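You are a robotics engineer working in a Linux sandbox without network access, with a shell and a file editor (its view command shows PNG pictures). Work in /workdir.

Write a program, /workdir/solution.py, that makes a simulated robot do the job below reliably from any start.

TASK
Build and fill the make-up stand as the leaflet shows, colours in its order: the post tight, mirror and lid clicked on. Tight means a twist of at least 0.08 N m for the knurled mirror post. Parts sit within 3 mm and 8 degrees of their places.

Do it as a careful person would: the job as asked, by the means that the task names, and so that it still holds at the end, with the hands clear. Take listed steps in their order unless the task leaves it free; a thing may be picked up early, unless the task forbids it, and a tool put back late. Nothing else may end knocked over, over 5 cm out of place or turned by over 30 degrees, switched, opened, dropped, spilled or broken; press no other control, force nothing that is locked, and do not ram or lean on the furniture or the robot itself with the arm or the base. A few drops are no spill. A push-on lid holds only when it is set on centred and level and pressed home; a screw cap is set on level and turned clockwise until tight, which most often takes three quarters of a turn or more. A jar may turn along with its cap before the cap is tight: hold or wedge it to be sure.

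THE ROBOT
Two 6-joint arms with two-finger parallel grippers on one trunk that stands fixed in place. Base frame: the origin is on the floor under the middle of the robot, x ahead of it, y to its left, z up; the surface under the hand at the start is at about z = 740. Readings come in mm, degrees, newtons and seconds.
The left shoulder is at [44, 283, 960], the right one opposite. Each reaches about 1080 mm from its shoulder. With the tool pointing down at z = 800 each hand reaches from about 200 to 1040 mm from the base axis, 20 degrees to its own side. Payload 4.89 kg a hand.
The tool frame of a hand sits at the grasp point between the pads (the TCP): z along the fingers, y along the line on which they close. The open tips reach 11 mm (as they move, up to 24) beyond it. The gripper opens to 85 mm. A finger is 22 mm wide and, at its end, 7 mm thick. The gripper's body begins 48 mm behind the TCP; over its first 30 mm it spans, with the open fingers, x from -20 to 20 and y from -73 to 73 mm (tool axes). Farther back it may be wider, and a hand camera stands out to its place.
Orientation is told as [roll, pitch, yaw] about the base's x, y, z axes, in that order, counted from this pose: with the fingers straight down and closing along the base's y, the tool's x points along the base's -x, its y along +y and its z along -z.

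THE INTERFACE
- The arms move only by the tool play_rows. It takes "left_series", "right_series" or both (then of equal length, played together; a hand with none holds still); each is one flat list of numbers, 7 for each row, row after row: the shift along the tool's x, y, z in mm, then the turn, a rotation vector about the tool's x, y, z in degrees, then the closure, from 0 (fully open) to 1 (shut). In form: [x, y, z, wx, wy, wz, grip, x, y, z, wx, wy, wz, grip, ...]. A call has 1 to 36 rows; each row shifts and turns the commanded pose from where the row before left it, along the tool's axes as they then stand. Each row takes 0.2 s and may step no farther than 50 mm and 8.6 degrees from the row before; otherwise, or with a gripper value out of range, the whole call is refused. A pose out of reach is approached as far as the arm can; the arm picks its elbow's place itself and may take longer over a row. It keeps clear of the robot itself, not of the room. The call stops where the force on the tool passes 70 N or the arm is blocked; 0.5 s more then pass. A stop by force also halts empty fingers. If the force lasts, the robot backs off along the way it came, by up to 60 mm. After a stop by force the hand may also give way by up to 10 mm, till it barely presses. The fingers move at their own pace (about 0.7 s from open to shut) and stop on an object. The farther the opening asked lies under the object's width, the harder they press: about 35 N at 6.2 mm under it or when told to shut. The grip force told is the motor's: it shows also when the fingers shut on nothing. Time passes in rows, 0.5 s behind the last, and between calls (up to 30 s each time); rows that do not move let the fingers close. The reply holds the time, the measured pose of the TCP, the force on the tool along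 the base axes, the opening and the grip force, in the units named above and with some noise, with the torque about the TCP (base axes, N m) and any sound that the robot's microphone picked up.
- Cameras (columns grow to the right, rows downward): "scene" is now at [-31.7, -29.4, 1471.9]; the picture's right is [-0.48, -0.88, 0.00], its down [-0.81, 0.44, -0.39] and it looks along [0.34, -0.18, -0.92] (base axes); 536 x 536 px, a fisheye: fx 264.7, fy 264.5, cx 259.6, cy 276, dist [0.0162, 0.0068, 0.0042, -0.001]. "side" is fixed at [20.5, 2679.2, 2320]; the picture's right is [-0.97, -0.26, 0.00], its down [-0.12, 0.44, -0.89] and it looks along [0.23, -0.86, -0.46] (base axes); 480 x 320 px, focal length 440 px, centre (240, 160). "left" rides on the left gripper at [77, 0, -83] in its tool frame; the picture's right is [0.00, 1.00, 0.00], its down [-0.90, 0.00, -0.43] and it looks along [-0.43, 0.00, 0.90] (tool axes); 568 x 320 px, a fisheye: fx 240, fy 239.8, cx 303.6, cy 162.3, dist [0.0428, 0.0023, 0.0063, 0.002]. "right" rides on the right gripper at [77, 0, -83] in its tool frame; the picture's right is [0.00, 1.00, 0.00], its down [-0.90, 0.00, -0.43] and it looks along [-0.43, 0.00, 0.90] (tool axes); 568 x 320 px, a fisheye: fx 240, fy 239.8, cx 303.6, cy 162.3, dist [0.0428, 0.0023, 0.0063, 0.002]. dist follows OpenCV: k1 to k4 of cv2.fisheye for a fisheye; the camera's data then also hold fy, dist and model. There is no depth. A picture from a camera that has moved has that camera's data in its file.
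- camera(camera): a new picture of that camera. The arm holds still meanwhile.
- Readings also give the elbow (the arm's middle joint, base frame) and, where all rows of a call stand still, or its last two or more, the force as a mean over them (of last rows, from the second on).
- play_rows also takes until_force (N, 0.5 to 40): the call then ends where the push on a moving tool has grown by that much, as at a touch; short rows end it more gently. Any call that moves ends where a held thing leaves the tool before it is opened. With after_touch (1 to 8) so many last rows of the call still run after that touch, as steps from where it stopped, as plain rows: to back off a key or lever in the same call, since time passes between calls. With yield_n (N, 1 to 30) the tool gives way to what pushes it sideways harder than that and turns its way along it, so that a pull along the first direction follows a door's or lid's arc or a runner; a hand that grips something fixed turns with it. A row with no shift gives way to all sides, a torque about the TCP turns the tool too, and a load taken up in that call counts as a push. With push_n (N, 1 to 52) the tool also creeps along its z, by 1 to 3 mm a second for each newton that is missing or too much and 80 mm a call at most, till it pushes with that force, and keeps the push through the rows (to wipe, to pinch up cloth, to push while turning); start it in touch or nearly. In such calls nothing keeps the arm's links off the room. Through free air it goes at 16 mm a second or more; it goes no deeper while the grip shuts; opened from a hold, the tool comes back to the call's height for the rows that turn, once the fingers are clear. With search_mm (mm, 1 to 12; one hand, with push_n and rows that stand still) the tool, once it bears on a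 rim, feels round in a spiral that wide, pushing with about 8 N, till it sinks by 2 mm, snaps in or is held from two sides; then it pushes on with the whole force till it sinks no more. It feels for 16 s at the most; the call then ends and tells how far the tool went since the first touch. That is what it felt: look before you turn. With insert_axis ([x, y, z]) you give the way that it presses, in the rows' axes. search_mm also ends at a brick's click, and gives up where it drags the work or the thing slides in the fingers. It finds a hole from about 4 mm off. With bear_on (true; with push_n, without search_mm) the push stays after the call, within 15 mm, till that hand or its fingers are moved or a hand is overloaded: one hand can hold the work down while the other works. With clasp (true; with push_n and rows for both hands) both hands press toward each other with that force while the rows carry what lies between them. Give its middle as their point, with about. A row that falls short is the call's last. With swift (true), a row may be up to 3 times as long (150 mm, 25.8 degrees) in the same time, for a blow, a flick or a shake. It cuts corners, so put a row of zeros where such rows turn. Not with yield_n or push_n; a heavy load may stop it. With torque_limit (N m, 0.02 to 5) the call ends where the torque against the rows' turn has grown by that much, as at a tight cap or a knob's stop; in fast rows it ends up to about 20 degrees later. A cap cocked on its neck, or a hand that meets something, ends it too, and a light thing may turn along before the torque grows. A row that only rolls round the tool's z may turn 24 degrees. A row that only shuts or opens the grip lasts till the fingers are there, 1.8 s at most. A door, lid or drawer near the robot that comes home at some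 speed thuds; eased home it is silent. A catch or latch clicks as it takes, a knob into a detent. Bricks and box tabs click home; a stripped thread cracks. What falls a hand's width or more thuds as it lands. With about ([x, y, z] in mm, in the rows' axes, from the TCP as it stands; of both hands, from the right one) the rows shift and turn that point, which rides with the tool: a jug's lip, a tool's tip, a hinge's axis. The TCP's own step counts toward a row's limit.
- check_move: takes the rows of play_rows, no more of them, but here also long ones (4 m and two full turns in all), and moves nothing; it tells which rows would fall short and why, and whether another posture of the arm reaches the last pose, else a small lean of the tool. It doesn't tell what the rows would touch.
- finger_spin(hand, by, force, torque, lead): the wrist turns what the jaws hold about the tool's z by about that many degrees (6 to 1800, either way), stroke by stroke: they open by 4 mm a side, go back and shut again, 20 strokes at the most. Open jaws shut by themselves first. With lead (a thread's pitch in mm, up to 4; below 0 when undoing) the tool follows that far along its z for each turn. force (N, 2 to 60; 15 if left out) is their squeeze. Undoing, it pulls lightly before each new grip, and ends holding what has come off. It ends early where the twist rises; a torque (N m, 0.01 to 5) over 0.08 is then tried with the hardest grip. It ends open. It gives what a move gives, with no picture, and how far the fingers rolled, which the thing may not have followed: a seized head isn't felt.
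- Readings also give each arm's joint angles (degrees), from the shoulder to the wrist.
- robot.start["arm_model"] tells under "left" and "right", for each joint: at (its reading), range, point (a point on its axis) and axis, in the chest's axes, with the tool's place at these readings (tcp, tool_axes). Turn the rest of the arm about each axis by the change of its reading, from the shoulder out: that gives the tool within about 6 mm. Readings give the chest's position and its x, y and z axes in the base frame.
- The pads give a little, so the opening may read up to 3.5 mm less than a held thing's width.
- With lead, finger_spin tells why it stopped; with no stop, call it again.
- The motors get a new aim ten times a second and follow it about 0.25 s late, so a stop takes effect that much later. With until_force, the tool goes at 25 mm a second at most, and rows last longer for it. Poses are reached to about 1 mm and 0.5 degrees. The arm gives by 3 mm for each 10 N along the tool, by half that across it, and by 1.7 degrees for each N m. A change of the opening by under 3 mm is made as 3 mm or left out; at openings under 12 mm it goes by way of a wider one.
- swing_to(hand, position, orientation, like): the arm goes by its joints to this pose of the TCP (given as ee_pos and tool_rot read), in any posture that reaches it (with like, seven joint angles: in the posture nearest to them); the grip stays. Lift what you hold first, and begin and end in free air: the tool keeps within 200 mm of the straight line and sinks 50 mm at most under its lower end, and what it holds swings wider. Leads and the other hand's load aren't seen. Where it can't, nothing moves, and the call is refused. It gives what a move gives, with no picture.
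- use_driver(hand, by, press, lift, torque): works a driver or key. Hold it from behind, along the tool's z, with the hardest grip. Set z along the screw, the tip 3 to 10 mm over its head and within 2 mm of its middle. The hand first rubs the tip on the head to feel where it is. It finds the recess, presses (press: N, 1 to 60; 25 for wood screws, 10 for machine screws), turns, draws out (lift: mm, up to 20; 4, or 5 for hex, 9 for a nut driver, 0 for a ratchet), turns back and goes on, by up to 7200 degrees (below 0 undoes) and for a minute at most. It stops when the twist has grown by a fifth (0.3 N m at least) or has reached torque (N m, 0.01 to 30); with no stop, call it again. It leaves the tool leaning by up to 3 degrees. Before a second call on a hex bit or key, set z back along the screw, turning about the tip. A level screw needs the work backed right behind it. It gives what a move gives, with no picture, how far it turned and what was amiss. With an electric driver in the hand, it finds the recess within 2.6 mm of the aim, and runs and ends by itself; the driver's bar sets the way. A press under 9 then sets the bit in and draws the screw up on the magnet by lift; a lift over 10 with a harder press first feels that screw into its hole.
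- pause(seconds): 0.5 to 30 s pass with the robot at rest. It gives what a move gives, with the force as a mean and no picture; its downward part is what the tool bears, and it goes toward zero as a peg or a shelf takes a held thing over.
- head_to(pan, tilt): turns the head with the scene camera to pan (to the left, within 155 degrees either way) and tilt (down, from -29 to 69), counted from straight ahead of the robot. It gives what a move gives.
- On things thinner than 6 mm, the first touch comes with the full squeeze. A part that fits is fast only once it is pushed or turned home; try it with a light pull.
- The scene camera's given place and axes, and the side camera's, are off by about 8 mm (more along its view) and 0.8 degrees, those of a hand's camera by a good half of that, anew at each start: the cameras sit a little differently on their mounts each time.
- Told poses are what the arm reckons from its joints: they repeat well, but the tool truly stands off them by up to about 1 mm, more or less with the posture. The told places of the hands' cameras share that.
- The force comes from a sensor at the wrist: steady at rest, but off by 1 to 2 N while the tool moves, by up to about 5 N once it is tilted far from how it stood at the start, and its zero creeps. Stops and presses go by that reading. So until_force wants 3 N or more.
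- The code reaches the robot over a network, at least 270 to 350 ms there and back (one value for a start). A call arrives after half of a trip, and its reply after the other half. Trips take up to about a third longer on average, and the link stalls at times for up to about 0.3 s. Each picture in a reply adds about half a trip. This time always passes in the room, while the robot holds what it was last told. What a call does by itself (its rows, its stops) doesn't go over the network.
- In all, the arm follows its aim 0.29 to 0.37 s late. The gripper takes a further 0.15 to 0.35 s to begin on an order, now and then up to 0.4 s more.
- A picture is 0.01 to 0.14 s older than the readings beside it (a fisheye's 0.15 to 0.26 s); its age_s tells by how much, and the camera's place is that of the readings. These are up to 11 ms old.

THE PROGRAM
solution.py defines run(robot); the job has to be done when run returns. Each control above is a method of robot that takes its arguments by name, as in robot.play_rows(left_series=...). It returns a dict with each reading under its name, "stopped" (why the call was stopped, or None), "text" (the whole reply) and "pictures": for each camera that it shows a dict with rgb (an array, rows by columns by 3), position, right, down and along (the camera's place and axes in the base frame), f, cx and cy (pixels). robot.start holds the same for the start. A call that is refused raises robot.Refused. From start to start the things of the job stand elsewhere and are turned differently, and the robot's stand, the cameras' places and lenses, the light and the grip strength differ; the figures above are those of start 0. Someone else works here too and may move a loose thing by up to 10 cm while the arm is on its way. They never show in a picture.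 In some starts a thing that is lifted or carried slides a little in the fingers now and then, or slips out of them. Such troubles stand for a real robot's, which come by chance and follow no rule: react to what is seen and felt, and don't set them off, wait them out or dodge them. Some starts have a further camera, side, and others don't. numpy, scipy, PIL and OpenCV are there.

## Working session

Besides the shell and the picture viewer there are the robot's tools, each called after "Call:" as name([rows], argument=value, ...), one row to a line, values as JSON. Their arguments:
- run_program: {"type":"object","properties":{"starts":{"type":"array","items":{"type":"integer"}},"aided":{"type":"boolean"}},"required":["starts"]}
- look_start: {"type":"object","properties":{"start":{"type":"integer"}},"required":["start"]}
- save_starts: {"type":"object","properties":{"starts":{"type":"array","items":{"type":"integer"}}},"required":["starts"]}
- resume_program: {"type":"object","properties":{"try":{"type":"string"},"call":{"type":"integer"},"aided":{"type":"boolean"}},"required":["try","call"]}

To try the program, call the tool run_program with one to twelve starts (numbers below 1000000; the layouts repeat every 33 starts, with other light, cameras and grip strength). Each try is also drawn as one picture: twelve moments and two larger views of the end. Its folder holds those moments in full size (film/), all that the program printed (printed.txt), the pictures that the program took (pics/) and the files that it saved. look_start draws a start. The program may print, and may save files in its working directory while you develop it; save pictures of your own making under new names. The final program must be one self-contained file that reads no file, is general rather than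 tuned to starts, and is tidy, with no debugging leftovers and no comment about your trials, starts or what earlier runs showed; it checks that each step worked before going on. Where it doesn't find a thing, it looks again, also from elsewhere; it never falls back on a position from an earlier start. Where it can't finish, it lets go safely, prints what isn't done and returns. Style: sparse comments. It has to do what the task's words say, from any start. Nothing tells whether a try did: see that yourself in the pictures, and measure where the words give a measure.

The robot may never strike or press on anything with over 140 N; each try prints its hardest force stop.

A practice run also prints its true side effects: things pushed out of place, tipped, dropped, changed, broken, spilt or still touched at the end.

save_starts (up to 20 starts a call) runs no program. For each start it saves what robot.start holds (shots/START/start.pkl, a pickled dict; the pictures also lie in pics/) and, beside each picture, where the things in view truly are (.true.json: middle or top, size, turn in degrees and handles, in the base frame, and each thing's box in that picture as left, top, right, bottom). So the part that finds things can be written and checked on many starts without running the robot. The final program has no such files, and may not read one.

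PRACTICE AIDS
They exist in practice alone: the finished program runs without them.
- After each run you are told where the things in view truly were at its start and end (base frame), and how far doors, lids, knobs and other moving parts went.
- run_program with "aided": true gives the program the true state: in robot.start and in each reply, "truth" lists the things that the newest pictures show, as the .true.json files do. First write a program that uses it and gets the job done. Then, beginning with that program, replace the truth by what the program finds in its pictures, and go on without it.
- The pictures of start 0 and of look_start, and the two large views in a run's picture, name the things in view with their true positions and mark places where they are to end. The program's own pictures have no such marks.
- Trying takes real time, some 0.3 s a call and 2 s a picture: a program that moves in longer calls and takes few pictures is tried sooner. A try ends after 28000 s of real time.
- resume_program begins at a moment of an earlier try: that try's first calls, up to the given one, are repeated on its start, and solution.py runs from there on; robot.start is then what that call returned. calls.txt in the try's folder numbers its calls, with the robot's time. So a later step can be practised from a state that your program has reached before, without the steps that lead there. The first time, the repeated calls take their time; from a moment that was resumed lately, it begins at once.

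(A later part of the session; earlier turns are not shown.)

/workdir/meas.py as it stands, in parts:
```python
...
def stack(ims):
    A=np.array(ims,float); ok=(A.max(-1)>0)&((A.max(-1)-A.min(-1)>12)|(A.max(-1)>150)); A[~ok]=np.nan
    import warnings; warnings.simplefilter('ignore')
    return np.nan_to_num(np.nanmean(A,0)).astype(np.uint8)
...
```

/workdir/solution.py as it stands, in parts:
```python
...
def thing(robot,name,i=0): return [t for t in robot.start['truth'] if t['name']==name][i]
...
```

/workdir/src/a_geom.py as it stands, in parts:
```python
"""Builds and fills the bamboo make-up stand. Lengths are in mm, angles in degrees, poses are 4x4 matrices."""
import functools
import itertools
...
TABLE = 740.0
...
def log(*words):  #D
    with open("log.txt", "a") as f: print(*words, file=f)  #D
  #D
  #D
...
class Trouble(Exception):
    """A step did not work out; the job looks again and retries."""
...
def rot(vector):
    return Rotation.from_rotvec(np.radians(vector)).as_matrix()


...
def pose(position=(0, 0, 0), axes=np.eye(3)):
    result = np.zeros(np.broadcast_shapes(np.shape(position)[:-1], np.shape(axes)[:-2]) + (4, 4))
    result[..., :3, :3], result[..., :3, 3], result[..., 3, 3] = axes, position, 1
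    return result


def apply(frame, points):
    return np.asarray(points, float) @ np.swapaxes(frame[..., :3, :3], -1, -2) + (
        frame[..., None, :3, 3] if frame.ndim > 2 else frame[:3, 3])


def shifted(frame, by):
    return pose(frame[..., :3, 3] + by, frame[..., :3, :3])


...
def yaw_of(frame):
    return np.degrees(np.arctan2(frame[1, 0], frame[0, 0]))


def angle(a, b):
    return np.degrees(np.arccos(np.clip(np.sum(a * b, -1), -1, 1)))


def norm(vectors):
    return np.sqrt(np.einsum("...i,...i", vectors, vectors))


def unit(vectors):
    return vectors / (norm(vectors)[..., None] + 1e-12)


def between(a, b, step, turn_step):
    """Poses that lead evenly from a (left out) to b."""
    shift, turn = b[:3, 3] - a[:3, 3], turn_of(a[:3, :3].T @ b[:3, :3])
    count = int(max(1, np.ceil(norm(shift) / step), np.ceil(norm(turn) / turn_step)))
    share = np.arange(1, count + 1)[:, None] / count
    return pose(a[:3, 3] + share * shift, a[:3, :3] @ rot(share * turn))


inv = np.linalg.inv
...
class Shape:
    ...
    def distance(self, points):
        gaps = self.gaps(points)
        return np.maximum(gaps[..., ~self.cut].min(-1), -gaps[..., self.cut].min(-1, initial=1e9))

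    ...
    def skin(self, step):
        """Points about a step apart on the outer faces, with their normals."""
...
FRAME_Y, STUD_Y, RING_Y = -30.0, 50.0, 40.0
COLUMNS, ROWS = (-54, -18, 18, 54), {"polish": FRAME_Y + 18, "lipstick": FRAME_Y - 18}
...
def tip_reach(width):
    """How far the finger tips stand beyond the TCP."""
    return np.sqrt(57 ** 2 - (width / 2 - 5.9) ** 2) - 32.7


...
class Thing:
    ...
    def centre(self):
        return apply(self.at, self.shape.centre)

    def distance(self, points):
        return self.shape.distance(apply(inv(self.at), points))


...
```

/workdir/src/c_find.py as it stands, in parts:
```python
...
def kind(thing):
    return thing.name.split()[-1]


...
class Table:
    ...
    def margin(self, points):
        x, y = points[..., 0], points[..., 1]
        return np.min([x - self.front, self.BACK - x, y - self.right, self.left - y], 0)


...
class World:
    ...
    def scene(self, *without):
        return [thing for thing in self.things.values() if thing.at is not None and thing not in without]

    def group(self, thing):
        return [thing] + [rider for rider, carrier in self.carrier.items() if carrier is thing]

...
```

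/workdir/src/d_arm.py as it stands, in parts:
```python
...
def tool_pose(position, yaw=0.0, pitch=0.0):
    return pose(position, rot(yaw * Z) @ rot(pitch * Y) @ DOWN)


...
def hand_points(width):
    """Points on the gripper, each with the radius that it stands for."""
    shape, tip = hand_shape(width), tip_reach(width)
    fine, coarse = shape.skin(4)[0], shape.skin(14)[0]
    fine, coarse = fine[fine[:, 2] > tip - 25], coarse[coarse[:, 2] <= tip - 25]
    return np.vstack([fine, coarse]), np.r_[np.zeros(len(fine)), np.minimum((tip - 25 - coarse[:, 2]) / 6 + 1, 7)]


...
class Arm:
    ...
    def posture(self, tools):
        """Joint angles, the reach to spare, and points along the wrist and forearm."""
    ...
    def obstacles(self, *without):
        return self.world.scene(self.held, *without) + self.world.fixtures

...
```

```bash
cd /workdir; cat src/d_arm.py
```

```text
# ---------------------------------------------------------------- arms

LIMITS = np.array([(-170, 170), (-95, 112), (2, 164), (-66, 273), (15, 165), (-171, 171)])


def tool_pose(position, yaw=0.0, pitch=0.0):
    return pose(position, rot(yaw * Z) @ rot(pitch * Y) @ DOWN)


@functools.cache
def hand_points(width):
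    """Points on the gripper, each with the radius that it stands for."""
    shape, tip = hand_shape(width), tip_reach(width)
    fine, coarse = shape.skin(4)[0], shape.skin(14)[0]
    fine, coarse = fine[fine[:, 2] > tip - 25], coarse[coarse[:, 2] <= tip - 25]
    return np.vstack([fine, coarse]), np.r_[np.zeros(len(fine)), np.minimum((tip - 25 - coarse[:, 2]) / 6 + 1, 7)]


def clearance(points, radii, things, cap=25.0):
    """For each set of points, its least distance from the table and the things."""
    least = np.minimum((points[..., 2] - radii).min(-1) - TABLE, cap)
    sets, numbers = np.nonzero(points[..., 2] - radii < TABLE + 330)
    points, radii = points[sets, numbers], np.broadcast_to(radii, points.shape[:2])[sets, numbers]
    for thing in things:
        half = np.abs(thing.at[:3, :3]) @ (thing.shape.high - thing.shape.low) / 2 + cap
        near = np.flatnonzero(np.abs(points[:, 1] - thing.centre[1]) < half[1] + radii)
        near = near[(np.abs(points[near] - thing.centre) < half + radii[near, None]).all(1)]
        for chunk in np.array_split(near, len(near) // 20000 + 1):
            np.minimum.at(least, sets[chunk], thing.distance(points[chunk]) - radii[chunk])
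    return least


class Arm:
    def __init__(self, robot, side, world):
        self.robot, self.side, self.world, self.reading = robot, side, world, robot.start
        self.shoulder = np.array([60, 420 * SIDES[side], 960])
        self.aim, self.opening, self.mount = self.at, min(85.0, self.width), np.eye(4)
        self.rest = tool_pose((450, 520 * SIDES[side], 1050))
        self.held = self.grasp = self.other = None

    @property
    def at(self):
        turn = Rotation.from_euler("xyz", self.reading[self.side + "_tool_rot"], degrees=True)
        return pose(self.reading[self.side + "_ee_pos"], turn.as_matrix() @ DOWN)

    @property
    def width(self):
        return float(np.clip(self.reading[self.side + "_width"], 0, 85))

    @property
    def force(self):
        return np.array(self.reading[self.side + "_force"])

    def posture(self, tools):
        """Joint angles, the reach to spare, and points along the wrist and forearm."""
        s, wrist = SIDES[self.side], tools[:, :3, 3] - 242 * tools[:, :3, 2] - self.shoulder
        heading = np.arctan2(wrist[:, 1], wrist[:, 0]) + s * np.arcsin(np.minimum(134 / norm(wrist[:, :2]), 1))
        plane = rot(np.degrees(heading)[:, None] * Z)
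        local = np.swapaxes(plane, 1, 2) @ tools[:, :3, :3] @ np.array([[-1, 0, 0], [0, 0, -s], [0, -s, 0]])
        lean, roll = np.arctan2(s * local[:, 0, 1], s * local[:, 2, 1]), np.arctan2(s * local[:, 1, 0], -s * local[:, 1, 2])
        out, across = plane[:, :, 0], plane[:, :, 1]
        knuckle = wrist - 100 * (np.cos(lean)[:, None] * out - np.sin(lean)[:, None] * Z)
        x, z = (knuckle * out).sum(1), knuckle[:, 2]
        bend = np.arccos(np.clip((x * x + z * z - 425 ** 2 - 392 ** 2) / (2 * 425 * 392), -1, 1))
        lift = np.arctan2(x, z) - np.arctan2(392 * np.sin(bend), 425 + 392 * np.cos(bend))
        joints = np.degrees(np.c_[heading, lift, bend, lift + bend - lean, np.arccos(np.clip(local[:, 1, 1], -1, 1)), roll])
        end, elbow = x[:, None] * out + z[:, None] * Z, 425 * (np.sin(lift)[:, None] * out + np.cos(lift)[:, None] * Z)
        links = [wrist + 70 * tools[:, :3, 2], wrist, knuckle, knuckle + 30 * s * -across, (knuckle + end) / 2]
        links += [end + share * (elbow - end) for share in (0, 0.2, 0.4, 0.7)]
        spare = np.where(((joints > LIMITS[:, 0]) & (joints < LIMITS[:, 1])).all(1), 817 - np.hypot(x, z), -99)
        return joints, spare, np.stack(links, 1) + self.shoulder

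    def spare(self, tools):
        return self.posture(tools.reshape(-1, 4, 4))[1].reshape(tools.shape[:-2])

    def body(self, tools, width):
        points, radii = hand_points(round(width))
        links = self.posture(tools)[2]
        return np.hstack([apply(tools, points), links]), np.r_[radii, np.full(links.shape[1], 62.0)]

    def room(self, tools, width, things):
        flat = tools.reshape(-1, 4, 4)
        rooms = [clearance(*self.body(flat[i:i + 200], width), things) for i in range(0, len(flat), 200)]
        return np.concatenate(rooms or [[]]).reshape(tools.shape[:-2])

    def obstacles(self, *without):
        return self.world.scene(self.held, *without) + self.world.fixtures

    def call(self, control, **arguments):
        try:
            self.reading = getattr(self.robot, control)(**arguments)
        except self.robot.Refused as refusal:
            raise Trouble(f"{control} was refused: {refusal}") from None
        if self.reading["stopped"] or control == "finger_spin" or "push_n" in arguments:
            self.aim = self.at
        if self.reading["stopped"] or "heard" in self.reading["text"] or control == "finger_spin" or "push_n" in arguments: log("  ", self.side, self.reading["time_s"], self.at[:3, 3], self.force, self.width, [l[:400] for l in self.reading["text"].split("\n") if not l.startswith(("left", "right", "chest", "head ", "time_s", "truth")) and "as much as was asked" not in l])  #D
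        if self.held:
            self.held.at = self.at @ inv(self.grasp)
            if "left the tool" in (self.reading["stopped"] or "") or self.width < 1.5:
                thing, self.held = self.held, None
                raise Lost(thing, "slipped out of the fingers")
        return self.reading["stopped"]

    def play(self, tools, **options):
        """Runs through the poses, a row each, and tells whether it was stopped."""
        for i in range(0, len(tools), 36):
            chunk = tools[i:i + 36]
            steps = inv(np.array([self.aim, *chunk[:-1]])) @ chunk
            rows = np.c_[steps[:, :3, 3], turn_of(steps[:, :3, :3]), np.full(len(steps), 1 - self.opening / 85)]
            self.aim = chunk[-1]
            if self.call("play_rows", **{self.side + "_series": rows.ravel().tolist()}, **options):
                if "until_force" in options:
                    self.aim[:3, :3] = chunk[-1][:3, :3] if norm(turn_of(steps[0, :3, :3])) < 0.01 else self.aim[:3, :3]
                return True
        return False

    def go(self, tool, step=40, turn_step=8, **options):
        return self.play(between(self.aim, tool, step, turn_step), **options)

    def follow(self, tools):
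        if self.play(tools) or norm(self.at[:3, 3] - self.aim[:3, 3]) > 5 or norm(turn_of(self.at[:3, :3].T @ self.aim[:3, :3])) > 2.5:
            log("short", self.side, self.aim[:3, 3], self.at[:3, 3], self.reading["stopped"])  #D
            self.aim = self.at
            raise Trouble(f"the {self.side} arm fell short")

    def grip(self, opening):
        self.opening = float(np.clip(opening, 0, 85))
        self.play(self.aim[None].copy())

    def release(self, opening):
        self.held = None
        self.grip(opening)

    def path_room(self, tools):
        room = self.room(tools, max(self.width, self.opening), self.obstacles())
        if self.held:
            points = self.held.shape.skin(5)[0]
            room = np.minimum(room, clearance(apply(tools @ inv(self.grasp), points), np.zeros(len(points)), self.obstacles()))
        return room

    def route(self, target):
        """The lowest clear way to a pose: up, across and down."""
        start, step = self.aim, 25 if self.held else 45
        ends = self.path_room(np.array([start, target]))
        turn = turn_of(target[:3, :3] @ start[:3, :3].T)[2]
        for margin, rise in itertools.product((12, 4), (None, 0, 15, 30, 50, 75, 100, 140, 190)):
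            corners = [start, target]
            if rise is not None:
                height = max(start[2, 3], target[2, 3]) + rise
                corners = [self.within_reach(shifted(end, (height - end[2, 3]) * Z)) for end in corners]
            for spin in (turn, turn - 360 * np.sign(turn)):
                unspun = pose(corners[1][:3, 3], rot(-spin * Z) @ corners[1][:3, :3])
                count = max(len(between(corners[0], unspun, step, 5.5)), int(abs(spin) / 6) + 1)
                share = np.arange(1, count + 1)[:, None] / count
                across = pose(corners[0][:3, 3] + share * (unspun - corners[0])[:3, 3], rot(share * spin * Z) @ corners[0][:3, :3]
                              @ rot(share * turn_of(corners[0][:3, :3].T @ unspun[:3, :3])))
                tools = np.concatenate([between(start, corners[0], 25, 8)[:None if norm((start - corners[0])[:3, 3]) > 0.1 else 0], across,
                                        between(corners[1], target, 20, 8)[:None if norm((target - corners[1])[:3, 3]) > 0.1 else 0]])
                joints, spare, _ = self.posture(np.concatenate([start[None], tools]))
                if spare[2:].min(initial=9) > 1 and np.abs(np.diff(joints[:, 5])).max() < 90:
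                    dense = np.concatenate([between(a, b, 14, 8) for a, b in zip([start, *tools], tools)])
                    need = np.min([np.full(len(dense), margin)] + [
                        room - 1.5 + 0.3 * np.maximum(norm((dense - end)[:, :2, 3]) - 5, 0)
                        for room, end in zip(ends, (start, target))], 0)
                    if (self.path_room(dense) >= need).all():
                        return tools
                    break
        raise Trouble(f"the {self.side} arm finds no clear way")

    def within_reach(self, tool):
        inward = unit((self.shoulder - tool[:3, 3]) * (1, 1, 0))
        options = shifted(tool, np.arange(0, 120, 4)[:, None] * inward)
        return options[np.argmax(self.spare(options) > 3)]

    def move(self, target):
        if norm((self.other.aim - self.other.rest)[:3, 3]) > 20 and not self.other.held:
            self.other.follow(self.other.route(self.other.rest))
        self.follow(self.route(target))

    def look(self):
        self.play(self.aim[None].copy())
        view = View(self.robot.camera(camera=self.side)["pictures"][self.side], self.mount, self.at, self.width)
        keep(view, self)  #D
        return view
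```

```bash
cd /workdir; cat dev.py t1.py lay.py kin.py; ls runs runs/006_start1 shots | head -120; cat mont.py
```

```text
import pickle,glob,json,sys,time
exec(''.join(open(f).read() for f in sorted(glob.glob('/workdir/src/[a-x]_*.py'))))
from mont import mont
from kin import truth
np.set_printoptions(precision=2,suppress=True,linewidth=170)
TEX=pickle.load(open('/workdir/texcal.pkl','rb'))
def mount_of(x): return pose(x[:3],rot(x[3:6]))
def loadview(f,hand,mount):
    d=pickle.load(open(f,'rb'));r=d['r']
    return View(d['p'],mount,pose(r[hand+'_ee_pos'],Rotation.from_euler('xyz',r[hand+'_tool_rot'],degrees=True).as_matrix()@DOWN),r[hand+'_width'])
def survey(s,cal=True,names='s0 s1 s2 s3'):
    V=[]
    for h in SIDES:
        m=mount_of(TEX[s,h]) if cal else np.eye(4)
        V+=[loadview(f'runs/006_start{s}/{h}_{n}.pkl',h,m) for n in names.split()]
    return V
def true_things(s):
    out=[]
    for t in truth(s):
        n=t['name'];k={'bamboo stand base':'base','black brush cup':'cup','teal cotton pot':'pot'}.get(n,n.replace(' nail',''))
        if k in SHAPES: out.append(Thing(k,SHAPES[k],standing(*t['centre'][:2],t['yaw'],748 if 'divider' in k else 740)))
        if k=='long divider':
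            r=out[-1].at@pose((0,-65,-8));out+=[Thing('rack',SHAPES['rack'],r),Thing('mirror',SHAPES['mirror'],r@standing(55,-30,90,8))]
    return out
def overlay(v,things,k=2,hand=True):
    im=cv2.resize(np.clip(v.image*175,0,255).astype(np.uint8),None,fx=k,fy=k,interpolation=cv2.INTER_CUBIC)
    things=[t for t in things if t.at is not None]+[v.hand]
    for t in things[:None if hand else -1]:
        P=apply(t.at,t.shape.outline(apply(inv(t.at),v.eye))[0])[::2]
        d=cast(things,v.eye,unit(P-v.eye))[0];uv=v.project(P[d>norm(P-v.eye)-2]);uv=uv[v.inside(uv)]
        uv=np.round((uv+.5)*k-.5).astype(int);im[uv[:,1],uv[:,0]]=(0,255,0) if t is not v.hand else (0,200,255)
    return im
def crop(im,v,p,r,k=2):
    c=((v.project(np.asarray(p,float))+.5)*k).astype(int);r=int(r*k);im=np.pad(im,((r,r),(r,r),(0,0)));c=np.clip(c,0,np.array(im.shape[1::-1])-2*r);return im[c[1]:c[1]+2*r,c[0]:c[0]+2*r]
def log(*w): print(*w)
def first_look(V):
    W=World();R={};W.table=Table(V)
    for t in (W.base,W.rack):
        R[t.name]=W.locate(t,V);W.calibrate(V,(8,5,3,2))
    for t in W.things.values():
        if t.at is None: R[t.name]=W.locate(t,V,RESTS[kind(t)][:1])
    W.calibrate(V,(4,3,2))
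    return W,R
import dev
from dev import *
dev.log=lambda *a:print(*a) if a[0]=='leaflet' or a[1]=='plan' else 0
for s in (1,3,4,7,9,13):
    T={t.name:t for t in true_things(s)};V=survey(s,False);t0=time.time()
    W,R=first_look(V)
    print(s,round(time.time()-t0),round(min(R.values()),2),max(round(norm((W.things[n].at-T[n].at)[:3,3]),1) for n in R if n in T),*W.table.__dict__.values())
    pickle.dump(({n:t.at for n,t in W.things.items()},V[0].mount,V[-1].mount),open(f'/tmp/w{s}.pkl','wb'))
    W.read_leaflet(V)
from kin import *
import cv2
COL={'red':(220,0,0),'orange':(255,140,0),'pink':(255,130,200),'purple':(120,0,200),'teal':(0,160,150),'black':(0,0,0),'knurled':(180,160,0)}
def draw(s,k=0.3):
    im=np.full((int(640*k),int(1300*k),3),255,np.uint8)
    P=lambda x,y:(int((650-y)*k),int((1170-x)*k))
    for sg in (1,-1): cv2.circle(im,P(60,420*sg),int(925*k),(170,170,255) if sg>0 else (170,220,170),1)
    def rect(c,yaw,a,b,col,o=(0,0)):
        t=np.radians(yaw);u=np.array([np.cos(t),np.sin(t)]);v=np.array([-u[1],u[0]]);c=np.array(c[:2])+o[0]*u+o[1]*v
        cv2.polylines(im,[np.array([P(*(c+i*a/2*u+j*b/2*v)) for i,j in((1,1),(1,-1),(-1,-1),(-1,1))])],True,col,1)
    for t in truth(s):
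        n=t['name'];c=t['centre']
        if 'base' in n:
            rect(c,t['yaw'],280,150,(200,140,40));rect(c,t['yaw'],154,82,(200,140,40),(0,-31.5));rect(c,t['yaw'],8,8,(0,0,0),(0,50));rect(c,t['yaw'],40,40,(0,0,0),(-108,39));rect(c,t['yaw'],40,40,(0,160,150),(108,39))
        elif 'divider' in n:
            rect(c,t['yaw'],t['size'][0],4,(90,40,10))
            if 'long' in n: rect(c,t['yaw'],170,170,(90,40,10),(0,-65));rect(c,t['yaw'],10,90,(180,160,0),(55,-95))
        else: cv2.circle(im,P(*c[:2]),int((t['size'][0]/2 if 'post' not in n else 36)*k+.5),COL[n.split()[0]],-1 if 'post' not in n else 1)
    cv2.putText(im,str(s),(4,16),0,.55,(0,0,0),1);cv2.rectangle(im,(0,0),im.shape[1::-1],(0,0,0),1)
    return im
if __name__=='__main__':
    from mont import mont
    mont([draw(s) for s in range(33)],'/tmp/m.png',4)
import numpy as np, pickle, json, glob
from scipy.spatial.transform import Rotation as Rot
def truth(s):
    T={}
    for f in glob.glob(f'shots/{s}/pics/*.true.json'):
        for t in json.load(open(f))['things']: T[(t['name'],tuple(t['centre']))]=t
    return [t for k,t in sorted(T.items())]
def start(s): return pickle.load(open(f'shots/{s}/start.pkl','rb'))
runs:
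003_start0
004_start20
005_start12
006_start1
006_start13
006_start3
006_start4
006_start7
006_start9
007_start14
007_start15
007_start19
007_start2
007_start22
007_start26
007_start31
007_start5

runs/006_start1:
calls.txt
film
film.png
left_s0.pkl
left_s1.pkl
left_s2.pkl
left_s3.pkl
left_t0.pkl
left_t1.pkl
left_t2.pkl
left_t3.pkl
left_t4.pkl
left_t5.pkl
pics
printed.txt
right_s0.pkl
right_s1.pkl
right_s2.pkl
right_s3.pkl
right_t0.pkl
right_t1.pkl
right_t2.pkl
right_t3.pkl
right_t4.pkl
right_t5.pkl
solution.py

shots:
0
1
10
11
12
13
14
15
16
17
18
19
2
20
21
22
23
24
25
26
27
28
29
3
30
31
32
4
5
6
7
8
9
import pickle,sys,cv2,numpy as np
def mont(ims,out,cols,scale=1,rot=False):
    ims=[cv2.resize(i[::-1,::-1] if rot else i,None,fx=scale,fy=scale,interpolation=cv2.INTER_CUBIC) for i in ims]
    h=max(i.shape[0] for i in ims); w=max(i.shape[1] for i in ims)
    ims=[np.pad(i,((0,h-i.shape[0]),(0,w-i.shape[1]),(0,0))) for i in ims]
    while len(ims)%cols: ims.append(ims[0]*0)
    cv2.imwrite(out,np.vstack([np.hstack(ims[i:i+cols]) for i in range(0,len(ims),cols)])[...,::-1])
if __name__=='__main__':
    d,cols,scale=sys.argv[1],int(sys.argv[2]),float(sys.argv[3])
    mont([pickle.load(open(f'{d}/{n}.pkl','rb'))['p']['rgb'] for n in sys.argv[4:]],'/tmp/m.png',cols,scale,True)
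```

View /workdir/start0/pics/000_scene.png

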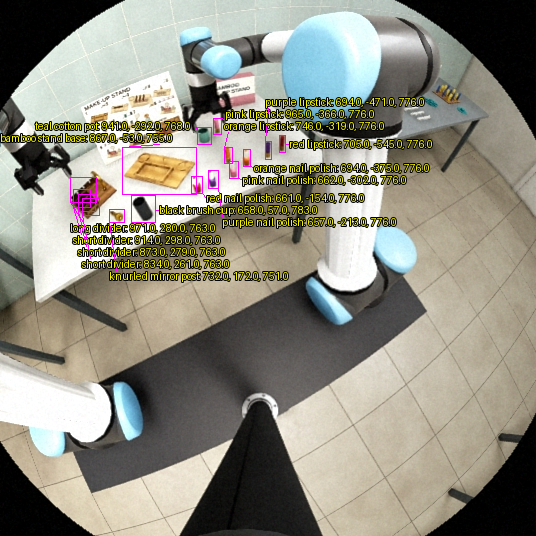

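```bash
cd /workdir; python lay.py; python -c "
import cv2; print(cv2.imread('/tmp/m.png').shape)"; ls runs/004_start20; python mont.py runs/006_start1 2 1.4 left_s0 right_s1 left_s2 right_s3 && cp /tmp/m.png /tmp/m2.png; python lay.py
```

```text
(1728, 1560, 3)
base0.pkl
base1.pkl
base10.pkl
base12.pkl
base14.pkl
base15.pkl
base16.pkl
base17.pkl
base2.pkl
base3.pkl
base4.pkl
base5.pkl
base6.pkl
base7.pkl
base8.pkl
base9.pkl
calls.txt
f0.pkl
f10.pkl
f20.pkl
f30.pkl
f40.pkl
f55.pkl
f70.pkl
f85.pkl
film
film.png
lid0.pkl
lid1.pkl
lid2.pkl
lid3.pkl
lid4.pkl
lid5.pkl
pics
post0.pkl
post1.pkl
post2.pkl
post3.pkl
post4.pkl
printed.txt
rack1.pkl
rack10.pkl
rack11.pkl
rack12.pkl
rack13.pkl
rack14.pkl
rack2.pkl
rack3.pkl
rack4.pkl
rack5.pkl
rack6.pkl
rack7.pkl
rack8.pkl
rack9.pkl
solution.py
```

View /tmp/m.png

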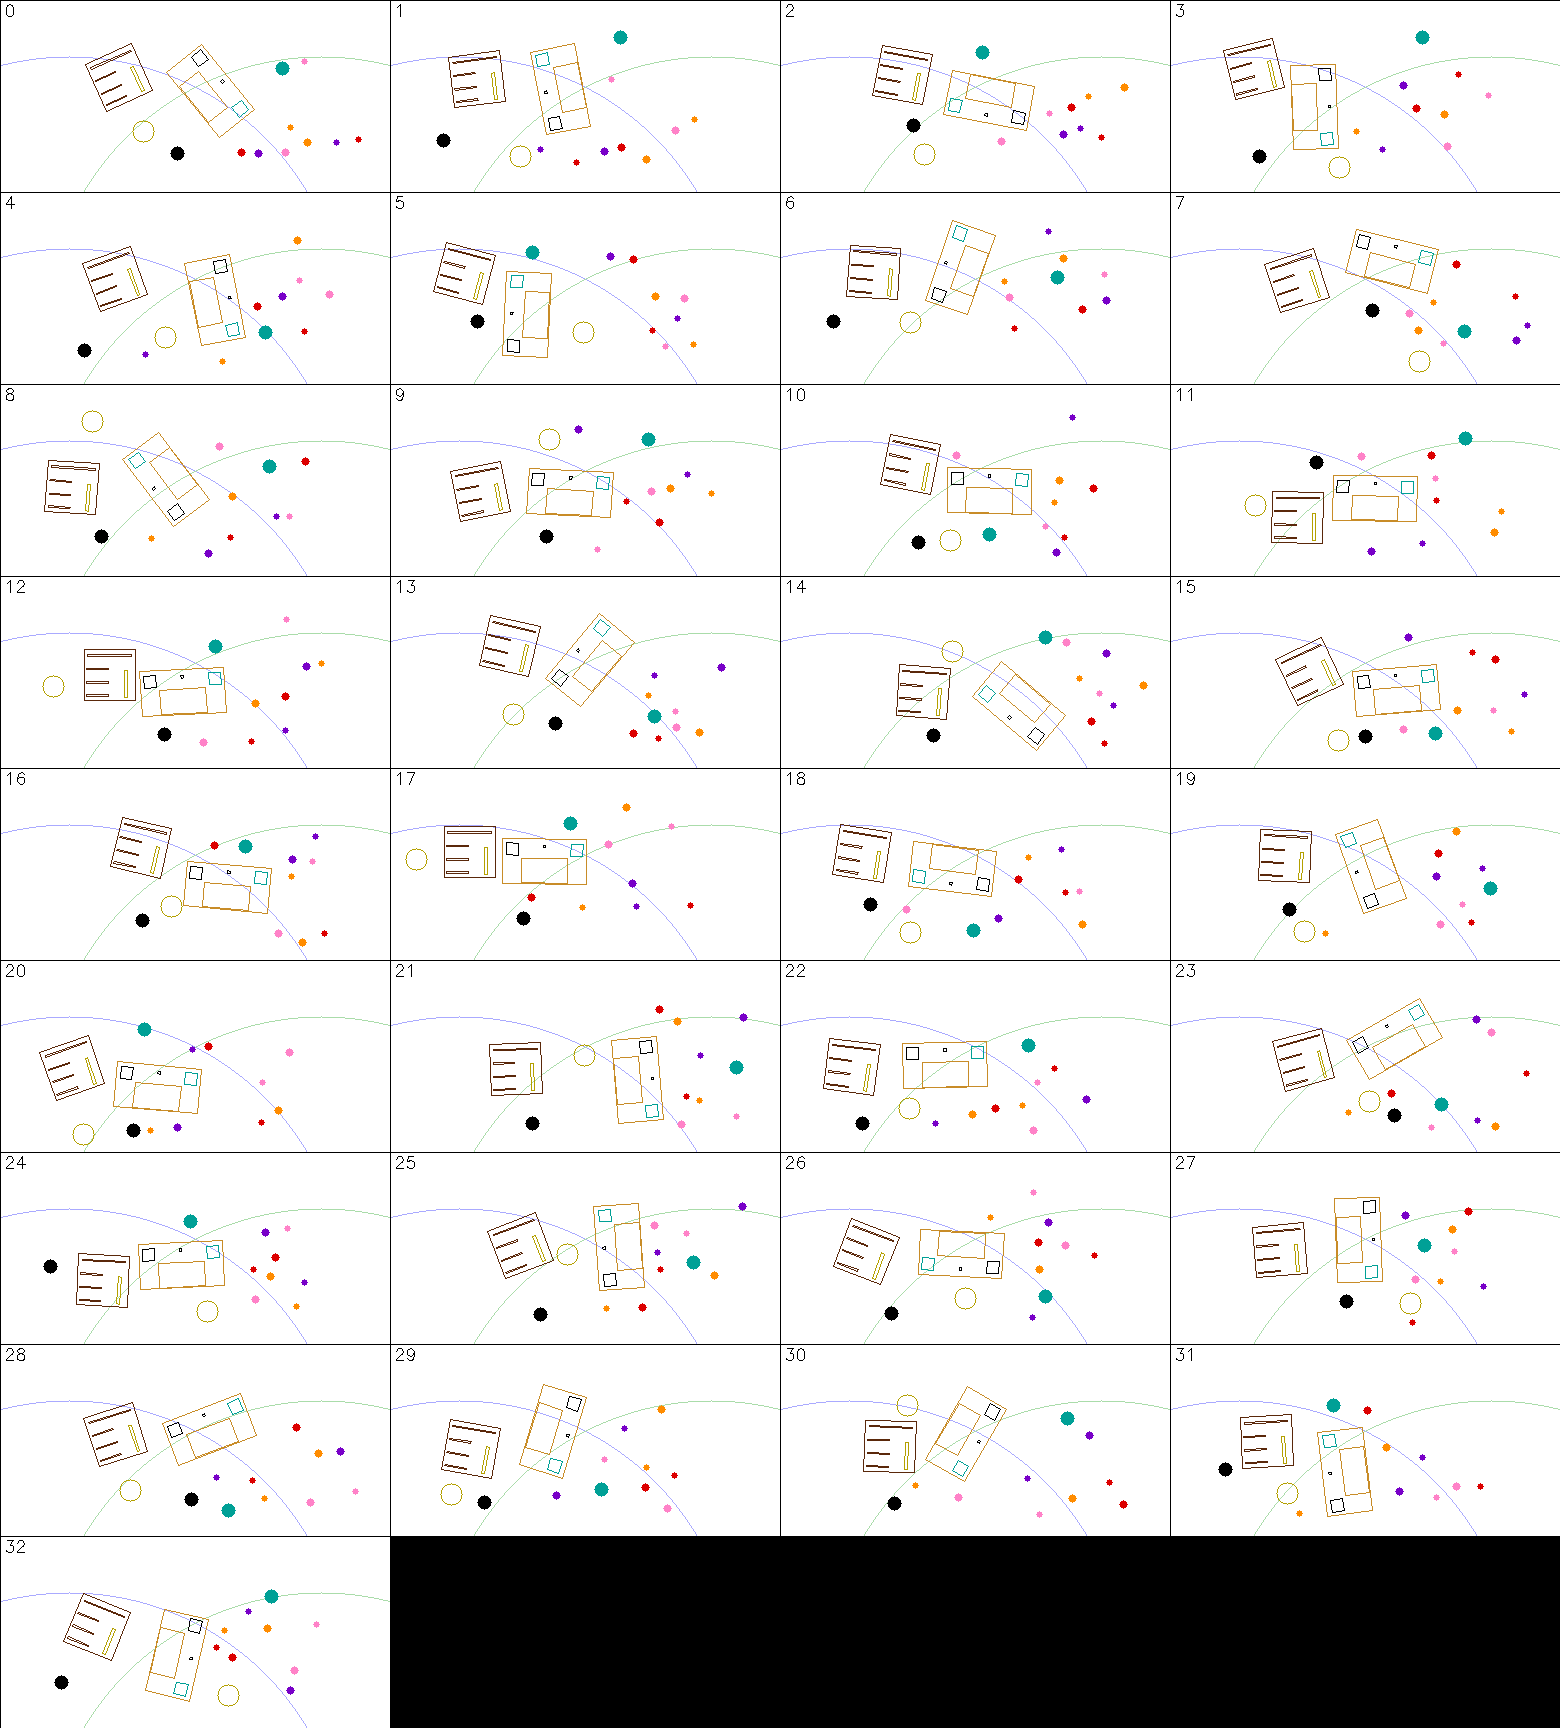

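View /tmp/m2.png

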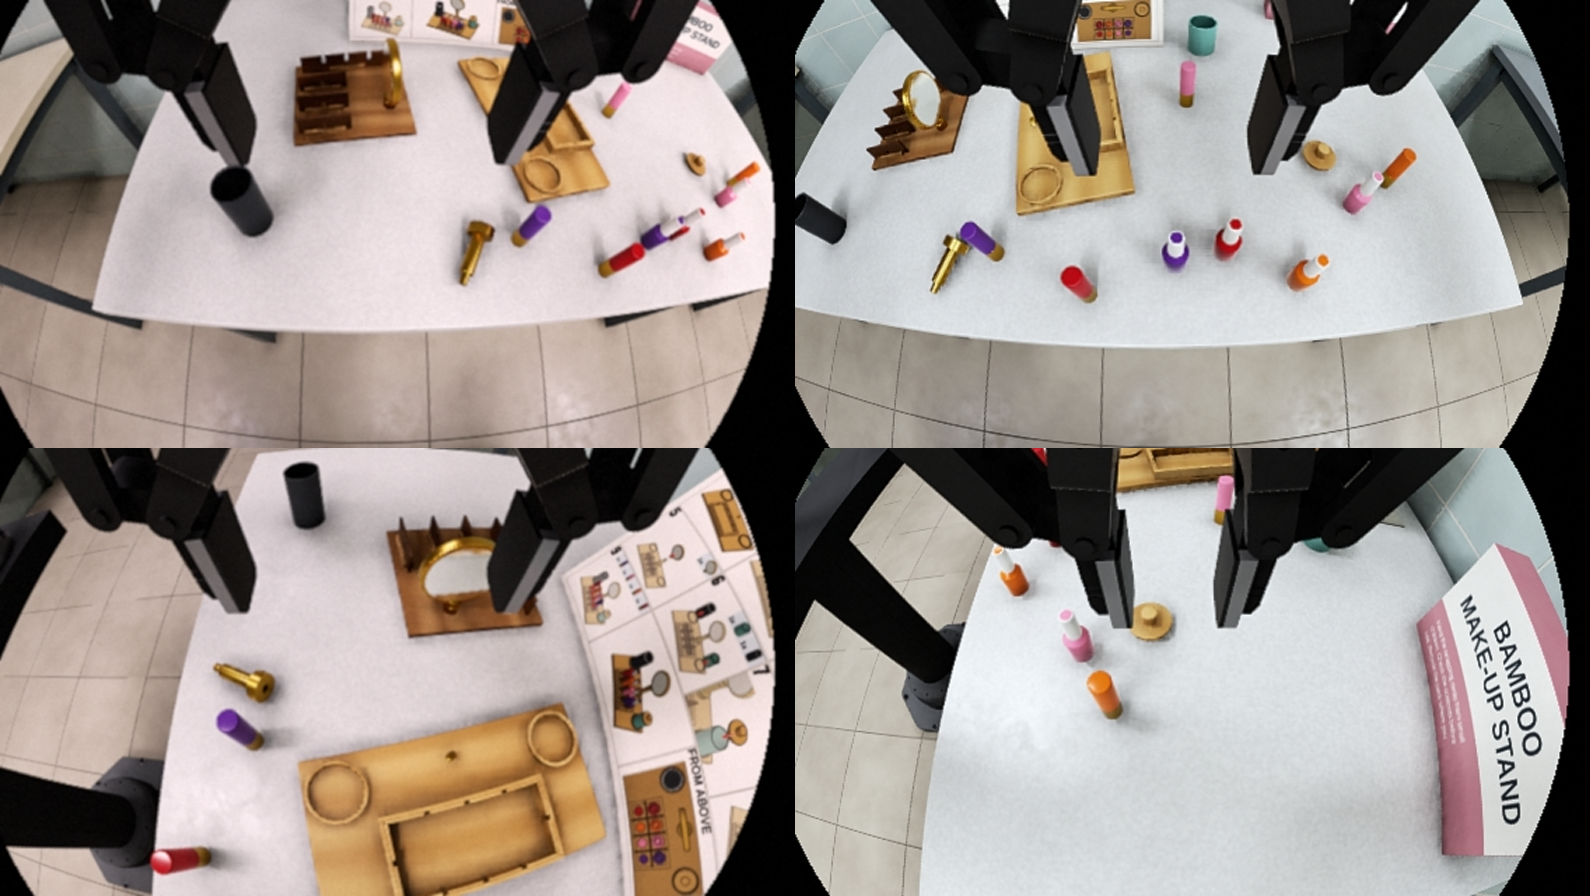

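```bash
cd /workdir; cat > build.sh <<'EOF'
#!/bin/bash
# build.sh [final] [extra files]: concatenates src into solution.py
cd /workdir
if [ "$1" = final ]; then cat src/[a-x]_*.py | grep -v '#D$' > solution.py
else cat src/[a-x]_*.py "$@" > solution.py; fi
python -m py_compile solution.py && wc -l solution.py
EOF
chmod +x build.sh
sed -i 's/^import functools/import collections\nimport functools/' src/a_geom.py
cat > src/e_plan.py <<'EOF'


# ---------------------------------------------------------------- planning

Grasp = collections.namedtuple("Grasp", "tool width cost")
Plan = collections.namedtuple("Plan", "cost arm grasp start")
ENTER_GAP, LEAVE_GAP = 14, 7
AROUND = pose(axes=rot(np.arange(0, 360, 15)[:, None] * Z))


def grasps(width, points, pitches, bites, closings=(Y,), approach=-Z, cost=0.0):
    """The finger tips pass a point by the bite, the tool pitched about the line on which they close."""
    return [Grasp(pose(point, np.c_[np.cross(closing, approach), closing, approach] @ rot(pitch * Y))
                  @ pose((0, 0, bite - tip_reach(width))), width, cost + (max(bites) - bite) / 8)
            for point, closing, bite in itertools.product(points, closings, bites)
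            for pitch in sorted({*pitches, *(-p for p in pitches)})]


def divider_grasps(length):
    along = [x for x in (-54, -18, 18, 54) if abs(x) < length / 2]
    return (grasps(4, [(x, 0, 23) for x in along], (0, 15, 30), (9, 4), cost=1)
            + grasps(30, [(x, 0, 15) for x in along], (0, 20), (1,), (Z, -Z), Y, 2))


PITCHES = range(0, 136, 15)
GRASPS = {
    "base": grasps(7, [(x, FRAME_Y + y, 25) for x in COLUMNS for y in (-37.5, 37.5)], (0, 20, 40), (9, 3), (Y, -Y))
    + grasps(7, [(x, y, 25) for x in (-73.5, 73.5) for y in ROWS.values()], (0, 20, 40), (9, 3), (X, -X), cost=0.5),
    "rack": grasps(11, [at[:3, 3] + 3 * Z for name, at in RACK_PLACES.items() if "short" in name], (0,), (1.5,), (Y, -Y)),
    "long divider": grasps(4, [(0, 0, 18)], (0, 15, 30), (9, 6)) + divider_grasps(145),
    "short divider": divider_grasps(73),
    "post": grasps(16, [(0, 0, 45)], PITCHES, (10, 6, 3, 1)),
    "mirror": grasps(10.4, [(0, 0, 88)], (0, 15, 30, 45), (9,)) + grasps(18, [(0, 0, 6)], (0, 20), (7, 4), (X, -X), Y, 2),
    "cup": grasps(48, [(0, 0, 66)], PITCHES, (10,)),
    "pot": grasps(48, [(0, 0, 36)], PITCHES, (10,)),
    "lid": grasps(18, [(0, 0, 19)], range(0, 91, 15), (6, 3, 1)) + grasps(48, [(0, 0, 7.5)], range(0, 181, 15), (5,), cost=2),
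    "polish": grasps(16, [(0, 0, 56)], PITCHES, (10, 6, 3)),
    "lipstick": grasps(21, [(0, 0, 52)], PITCHES, (10, 5, 1))}


@functools.cache
def grasps_of(thing):
    listed = next(GRASPS[name] for name in GRASPS if thing.name.endswith(name))

    def clear(grasp):
        points, radii = hand_points(round(grasp.width + ENTER_GAP))
        return (thing.shape.distance(apply(grasp.tool, points)) - radii).min() > 0.9
    return list(filter(clear, listed))


def turns_of(thing):
    """The turns that leave a thing looking the same."""
    return AROUND[::{"base": 24, "rack": 24, "divider": 12, "mirror": 12}.get(kind(thing), 1)]


def backwards(tools):
    """The way on which a hand comes and goes: as near to straight up as the pads allow."""
    return unit(Z - tools[..., :3, 1] * tools[..., 2, 1, None])


class Seat:
    """A place for a thing: on the table, or on an anchor, where it sinks in by the entry and takes a push."""

    def __init__(self, offset, anchor=None, entry=0, push=0):
        self.offset, self.anchor, self.entry, self.push = offset, anchor, entry, push

    @property
    def at(self):
        return self.anchor.at @ self.offset if self.anchor else self.offset

    def places(self, thing):
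        return self.at @ (turns_of(thing) if self.anchor else AROUND)


def effort(arm, tools, steepest=52):
    """A rating of tool poses by tilt, reach and twist of the wrist; infinite where the arm can't work."""
    flat = tools.reshape(-1, 4, 4)
    joints, spare, _ = arm.posture(flat)
    spare = np.minimum(spare, arm.spare(shifted(flat, 45 * Z)))
    tilt, wrist = angle(flat[:, :3, 2], -Z), np.abs(joints[:, 5])
    cost = tilt / 15 + np.maximum(30 - spare, 0) / 15 + wrist / 300 + np.maximum(wrist - 140, 0) / 10
    return np.where((spare > 5) & (tilt < steepest), cost, np.inf).reshape(tools.shape[:-2])


def hold_costs(arm, thing, places, grasp, gap, steepest=52):
    """A rating of holding a thing at each of the places, with the room for the hand taken into account."""
    tools, others = places @ grasp.tool, arm.obstacles(thing)
    costs = effort(arm, tools, steepest)
    for rise, opening in ((0, 0), (0, gap), (15, gap), (40, gap)):
        open_to = np.flatnonzero(costs < np.inf)
        room = arm.room(shifted(tools, rise * backwards(tools))[open_to], grasp.width + opening, others)
        costs[open_to] += np.where(room > 0.4, 2 / np.clip(room, 0.4, 12), np.inf)
    return costs


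def plan(arms, thing, at, goals, steepest=52):
    """The best way for one arm to take a thing from a pose to any of the goals, or None."""
    starts, listed, options = at @ turns_of(thing), grasps_of(thing), []
    tools = np.array([grasp.tool for grasp in listed])[:, None]
    for arm in arms:
        bounds = effort(arm, starts @ tools).min(1) + effort(arm, goals @ tools, steepest).min(1)
        options += [(bound + grasp.cost + 1, arm, grasp) for bound, grasp in zip(bounds, listed)]
    best = Plan(np.inf, None, None, None)
    for bound, arm, grasp in sorted(options, key=lambda option: option[0]):
        if bound >= best.cost:
            break
        taking = hold_costs(arm, thing, starts, grasp, ENTER_GAP)
        if taking.min() < best.cost:
            cost = grasp.cost + taking.min() + hold_costs(arm, thing, goals, grasp, LEAVE_GAP, steepest).min()
            if cost < best.cost:
                best = Plan(cost, arm, grasp, starts[taking.argmin()])
    return best if best.arm else None


def footprint_gaps(thing, poses, points):
    """How far the points lie from the outline of a thing at each of the poses."""
    local = apply(inv(poses), points)[..., :2] - thing.shape.centre[:2]
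    return norm(np.maximum(np.abs(local) - (thing.shape.high - thing.shape.low)[:2] / 2, 0))


def low_points(thing):
    points = apply(thing.at, thing.shape.skin(12)[0])
    return points[points[:, 2] < TABLE + 130]


def free_spots(world, thing, arms, keep_out=()):
    """Places on the table at which a thing can stand for one of the arms, the best first."""
    spots = np.stack(np.meshgrid(np.arange(560, 1000, 20), np.arange(-560, 561, 20), TABLE), -1).reshape(-1, 3)
    radius = (thing.shape.high - thing.shape.low)[:2].max() / 2
    taken = np.vstack([low_points(other) for other in [*world.scene(thing), *world.fixtures, *keep_out]])
    room = np.minimum(cKDTree(taken[:, :2]).query(spots[:, :2])[0], world.table.margin(spots)) - radius
    tools = np.stack([tool_pose(spots + 50 * Z, yaw, pitch) for yaw in (-45, 0, 45) for pitch in (0, -25)])
    costs = np.min([effort(arm, tools).min(0) for arm in arms], 0) + norm(spots - thing.centre) / 150
    costs += np.where(room > 12, 90 / np.clip(room, 12, 60), np.inf)
    while costs.min() < np.inf:
        spot = spots[costs.argmin()]
        costs[norm(spots - spot) < 50] = np.inf
        yield Seat(pose(spot))


def best_site(world, arms, carrier, needs):
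    """Where to slide the base or the rack so that the arms can work on it, and what stands in the way.

    Each need is a set of tool poses on the carrier and, for each arm, the price of serving it with that arm."""
    changes = np.stack(np.meshgrid(np.arange(-240, 61, 15), np.arange(-240, 241, 15),
                                   np.arange(-60, 61, 15) * (carrier is world.base)), -1).reshape(-1, 3)
    changes = np.unique(changes, axis=0)
    prices = norm(changes) / 12 + 6 * changes.any(1)
    others = [*world.scene(*world.group(carrier)), *world.fixtures]
    points = [low_points(other) for other in others]
    gaps_now = [footprint_gaps(carrier, carrier.at, part).min(initial=99) for part in points]
    tools, firsts = np.concatenate([need[0] for need in needs]), np.cumsum([0] + [len(need[0]) for need in needs[:-1]])
    best = np.inf, None, []
    for i in np.argsort(prices):
        if prices[i] >= best[0]:
            break
        site = pose(carrier.at[:3, 3] + (*changes[i, :2], 0), rot(changes[i, 2] * Z) @ carrier.at[:3, :3])
        cost = prices[i] + np.min([np.minimum.reduceat(effort(arm, site @ tools), firsts) + [need[1][arm] for need in needs]
                                   for arm in arms], 0).sum()
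        if cost < best[0]:
            way = between(carrier.at, site, 10, 4)
            blockers = [other for other, part, gap in zip(others, points, gaps_now)
                        if footprint_gaps(carrier, way, part).min(initial=99) < min(gap - 0.1, 10)]
            cost += sum(np.inf if other in (world.base, world.rack, *world.carrier, *world.fixtures) else 7 for other in blockers)
            if cost < best[0] and (not changes[i].any() or world.table.margin(apply(site, carrier.shape.skin(60)[0])).min() > 5
                                   and plan(arms, carrier, carrier.at, site[None])):
                best = cost, site, blockers
    log("site", carrier.name, round(best[0], 1), None if best[1] is None else ((best[1] - carrier.at)[:2, 3], round(yaw_of(best[1] @ inv(carrier.at)))), [b.name for b in best[2]])  #D
    if best[1] is None:
        raise Trouble(f"there is no place within reach for the {carrier.name}")
    return best[1:]
EOF
sed -i 's/^from scipy.spatial.transform import Rotation/from scipy.spatial import cKDTree\nfrom scipy.spatial.transform import Rotation/' src/a_geom.py
cat runs/007_start2/solution.py | head -80; tail -5 runs/007_start2/calls.txt | cut -c1-300
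```

```text
import numpy as np, pickle
from scipy.spatial.transform import Rotation as Rot
np.set_printoptions(precision=2,suppress=True,linewidth=170)
R0=np.diag([-1.,1,-1]); Z=np.array([0,0,1.])
def rpy(r,p,y): return Rot.from_euler('xyz',[r,p,y],degrees=True).as_matrix()@R0
def fr(yaw): a=np.radians(yaw); return np.array([np.cos(a),np.sin(a),0]),np.array([-np.sin(a),np.cos(a),0])
class Arm:
    def __init__(s,robot,h):
        s.r=robot; s.h=h; s.last=robot.start; s.g=max(0,1-s.last[h+'_width']/85); s.cmd=s.pose()
    def pose(s): return np.array(s.last[s.h+'_ee_pos'],float), rpy(*s.last[s.h+'_tool_rot'])
    def F(s): return np.array(s.last[s.h+'_force'])
    def show(s,tag=''):
        r=s.last;h=s.h; extra=[l for l in r['text'].split('\n') if not l.startswith(('left_','right_','chest','head','time_s','left j','right j','truth'))]
        print(tag,'t',r['time_s'],r[h+'_ee_pos'],r[h+'_tool_rot'],'d',s.pose()[0]-s.cmd[0],'F',r[h+'_force'],'T',r[h+'_ft_torque'],'w',r[h+'_width'],r[h+'_gripper_force'],r['stopped'] or '',extra or '')
    def go(s,p,R=None,step=40,tag=None,n=None,**k):
        p=np.array(p,float); p0,Ra=s.cmd; R=Ra if R is None else R
        rv=Rot.from_matrix(Ra.T@R).as_rotvec()
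        n=n or int(max(1,np.ceil(np.linalg.norm(p-p0)/step),np.ceil(np.degrees(np.linalg.norm(rv))/8)))
        rows=[[*((Ra@Rot.from_rotvec(rv*i/n).as_matrix()).T@(p-p0)/n),*np.degrees(rv/n),s.g] for i in range(n)]
        s.cmd=(p,R)
        for i in range(0,len(rows),36):
            s.last=s.r.play_rows(**{s.h+'_series':[float(v) for r in rows[i:i+36] for v in r]},**k)
            if s.last['stopped']: break
        if tag is not None or s.last['stopped']: s.show(tag)
        if s.last['stopped'] or 'push_n' in k: s.cmd=s.pose()
    def by(s,d,**k): s.go(s.cmd[0]+d,**k)
    def grip(s,w): s.g=float(np.clip(1-w/85,0,1)); s.by([0,0,0],tag=f'grip{w}')
    def rest(s,tag='rest'): s.last=s.r.pause(seconds=0.5); s.show(tag)
    def snap(s,name):
        p=s.r.camera(camera=s.h)['pictures'][s.h]
        pickle.dump({'p':p,'r':{k:v for k,v in s.last.items() if k!='pictures'}},open(f'{name}.pkl','wb'))
def thing(robot,name,i=0): return [t for t in robot.start['truth'] if t['name']==name][i]
LIM=np.array([[-170,170],[-95,112],[2,164],[-66,273],[-170,170],[-175,175]],float)
def ik(h,p,R):
    s=1 if h=='left' else -1
    W=np.asarray(p,float)-242*R[:,2]-[60,420*s,960]
    d=np.hypot(W[0],W[1]); phi=np.arctan2(W[1],W[0])+s*np.arcsin(134/d)
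    c,n=np.cos(phi),np.sin(phi); Z=np.array([[c,n,0],[-n,c,0],[0,0,1]])
    M=Z@R@np.array([[-1,0,0],[0,0,-s],[0,-s,0]])
    b=s*np.arccos(np.clip(M[1,1],-1,1)); a=np.arctan2(s*M[0,1],s*M[2,1]); q7=np.arctan2(s*M[1,0],-s*M[1,2])
    w=Z@W; x=w[0]-100*np.cos(a); z=w[2]+100*np.sin(a); L=np.hypot(x,z)
    ce=(L*L-425**2-392**2)/(2*425*392); e=np.arccos(np.clip(ce,-1,1))
    q2=np.arctan2(x,z)-np.arctan2(392*np.sin(e),425+392*np.cos(e))
    return np.degrees([-s*phi,q2,e,q2+e-a,s*b,q7]),817-L
def run(robot):
    L,Rr=Arm(robot,'left'),Arm(robot,'right')
    L.go([450,520,1050],rpy(0,0,0)); Rr.go([600,-300,1000],rpy(0,0,0))
    T={t['name']:t for t in robot.start['truth']}
    b=T['bamboo stand base']
    if abs(b['centre'][0]-840)<25 and 10<b['yaw']<30:
        u,v=fr(b['yaw']); p=np.array([*b['centre'][:2],740.])+6*v
        a=L; a.g=1-30/85
        a.go(p+[0,0,200],rpy(0,0,b['yaw'])); a.go(p+[0,0,60],tag='above'); a.go(p+[0,0,39],step=5,tag='down'); a.grip(0); a.rest()
        for i in range(4): a.by([-15,0,0],step=5,tag='drag')
        a.go(a.cmd[0]+[-30,0,0],rpy(0,0,b['yaw']-35),n=20,tag='turn'); a.rest()
        for i in range(4): a.by([0,0,1.5]); a.rest('lift')
        a.by([-30,0,0],step=5,tag='carry'); a.by([0,0,-6],step=2,tag='set'); a.grip(30); a.by([0,0,150]); a.snap('after'); a.go([450,520,1050],rpy(0,0,0))
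    a=Rr
    for n,t in T.items():
        if 'polish' not in n and 'lipstick' not in n and 'pot' not in n and 'cup' not in n: continue
        p=np.array([*t['centre'][:2],t['foot_top_z'][1]+(-2 if 'polish' in n else -8)])
        if ik('right',p+[0,0,110],rpy(0,0,0))[1]<5 or p[1]>150: continue
        a.g=1-(t['size'][0]+20)/85
        a.go([*a.cmd[0][:2],940]); a.go([*p[:2],940]); a.go(p+[0,0,35]); a.go(p,step=12); a.grip(0)
        a.by([0,0,110],tag=n+' up')
        if a.last['right_width']<2: continue
        a.snap(n.replace(' ','_')+'0'); q=a.cmd[0].copy()
        a.go([680,-100,q[2]],step=30,tag='there'); a.go(q,step=30,tag='back'); a.snap(n.replace(' ','_')+'1')
        a.go(p+[0,0,15]); a.go(p-[0,0,3],step=2,until_force=4); a.grip(t['size'][0]+20); a.by([0,0,60])
    a.go([600,-300,1000])
111 190.0 s play_rows
112 192.7 s play_rows
113 194.5 s play_rows
114 195.8 s play_rows
115 197.8 s play_rows
```

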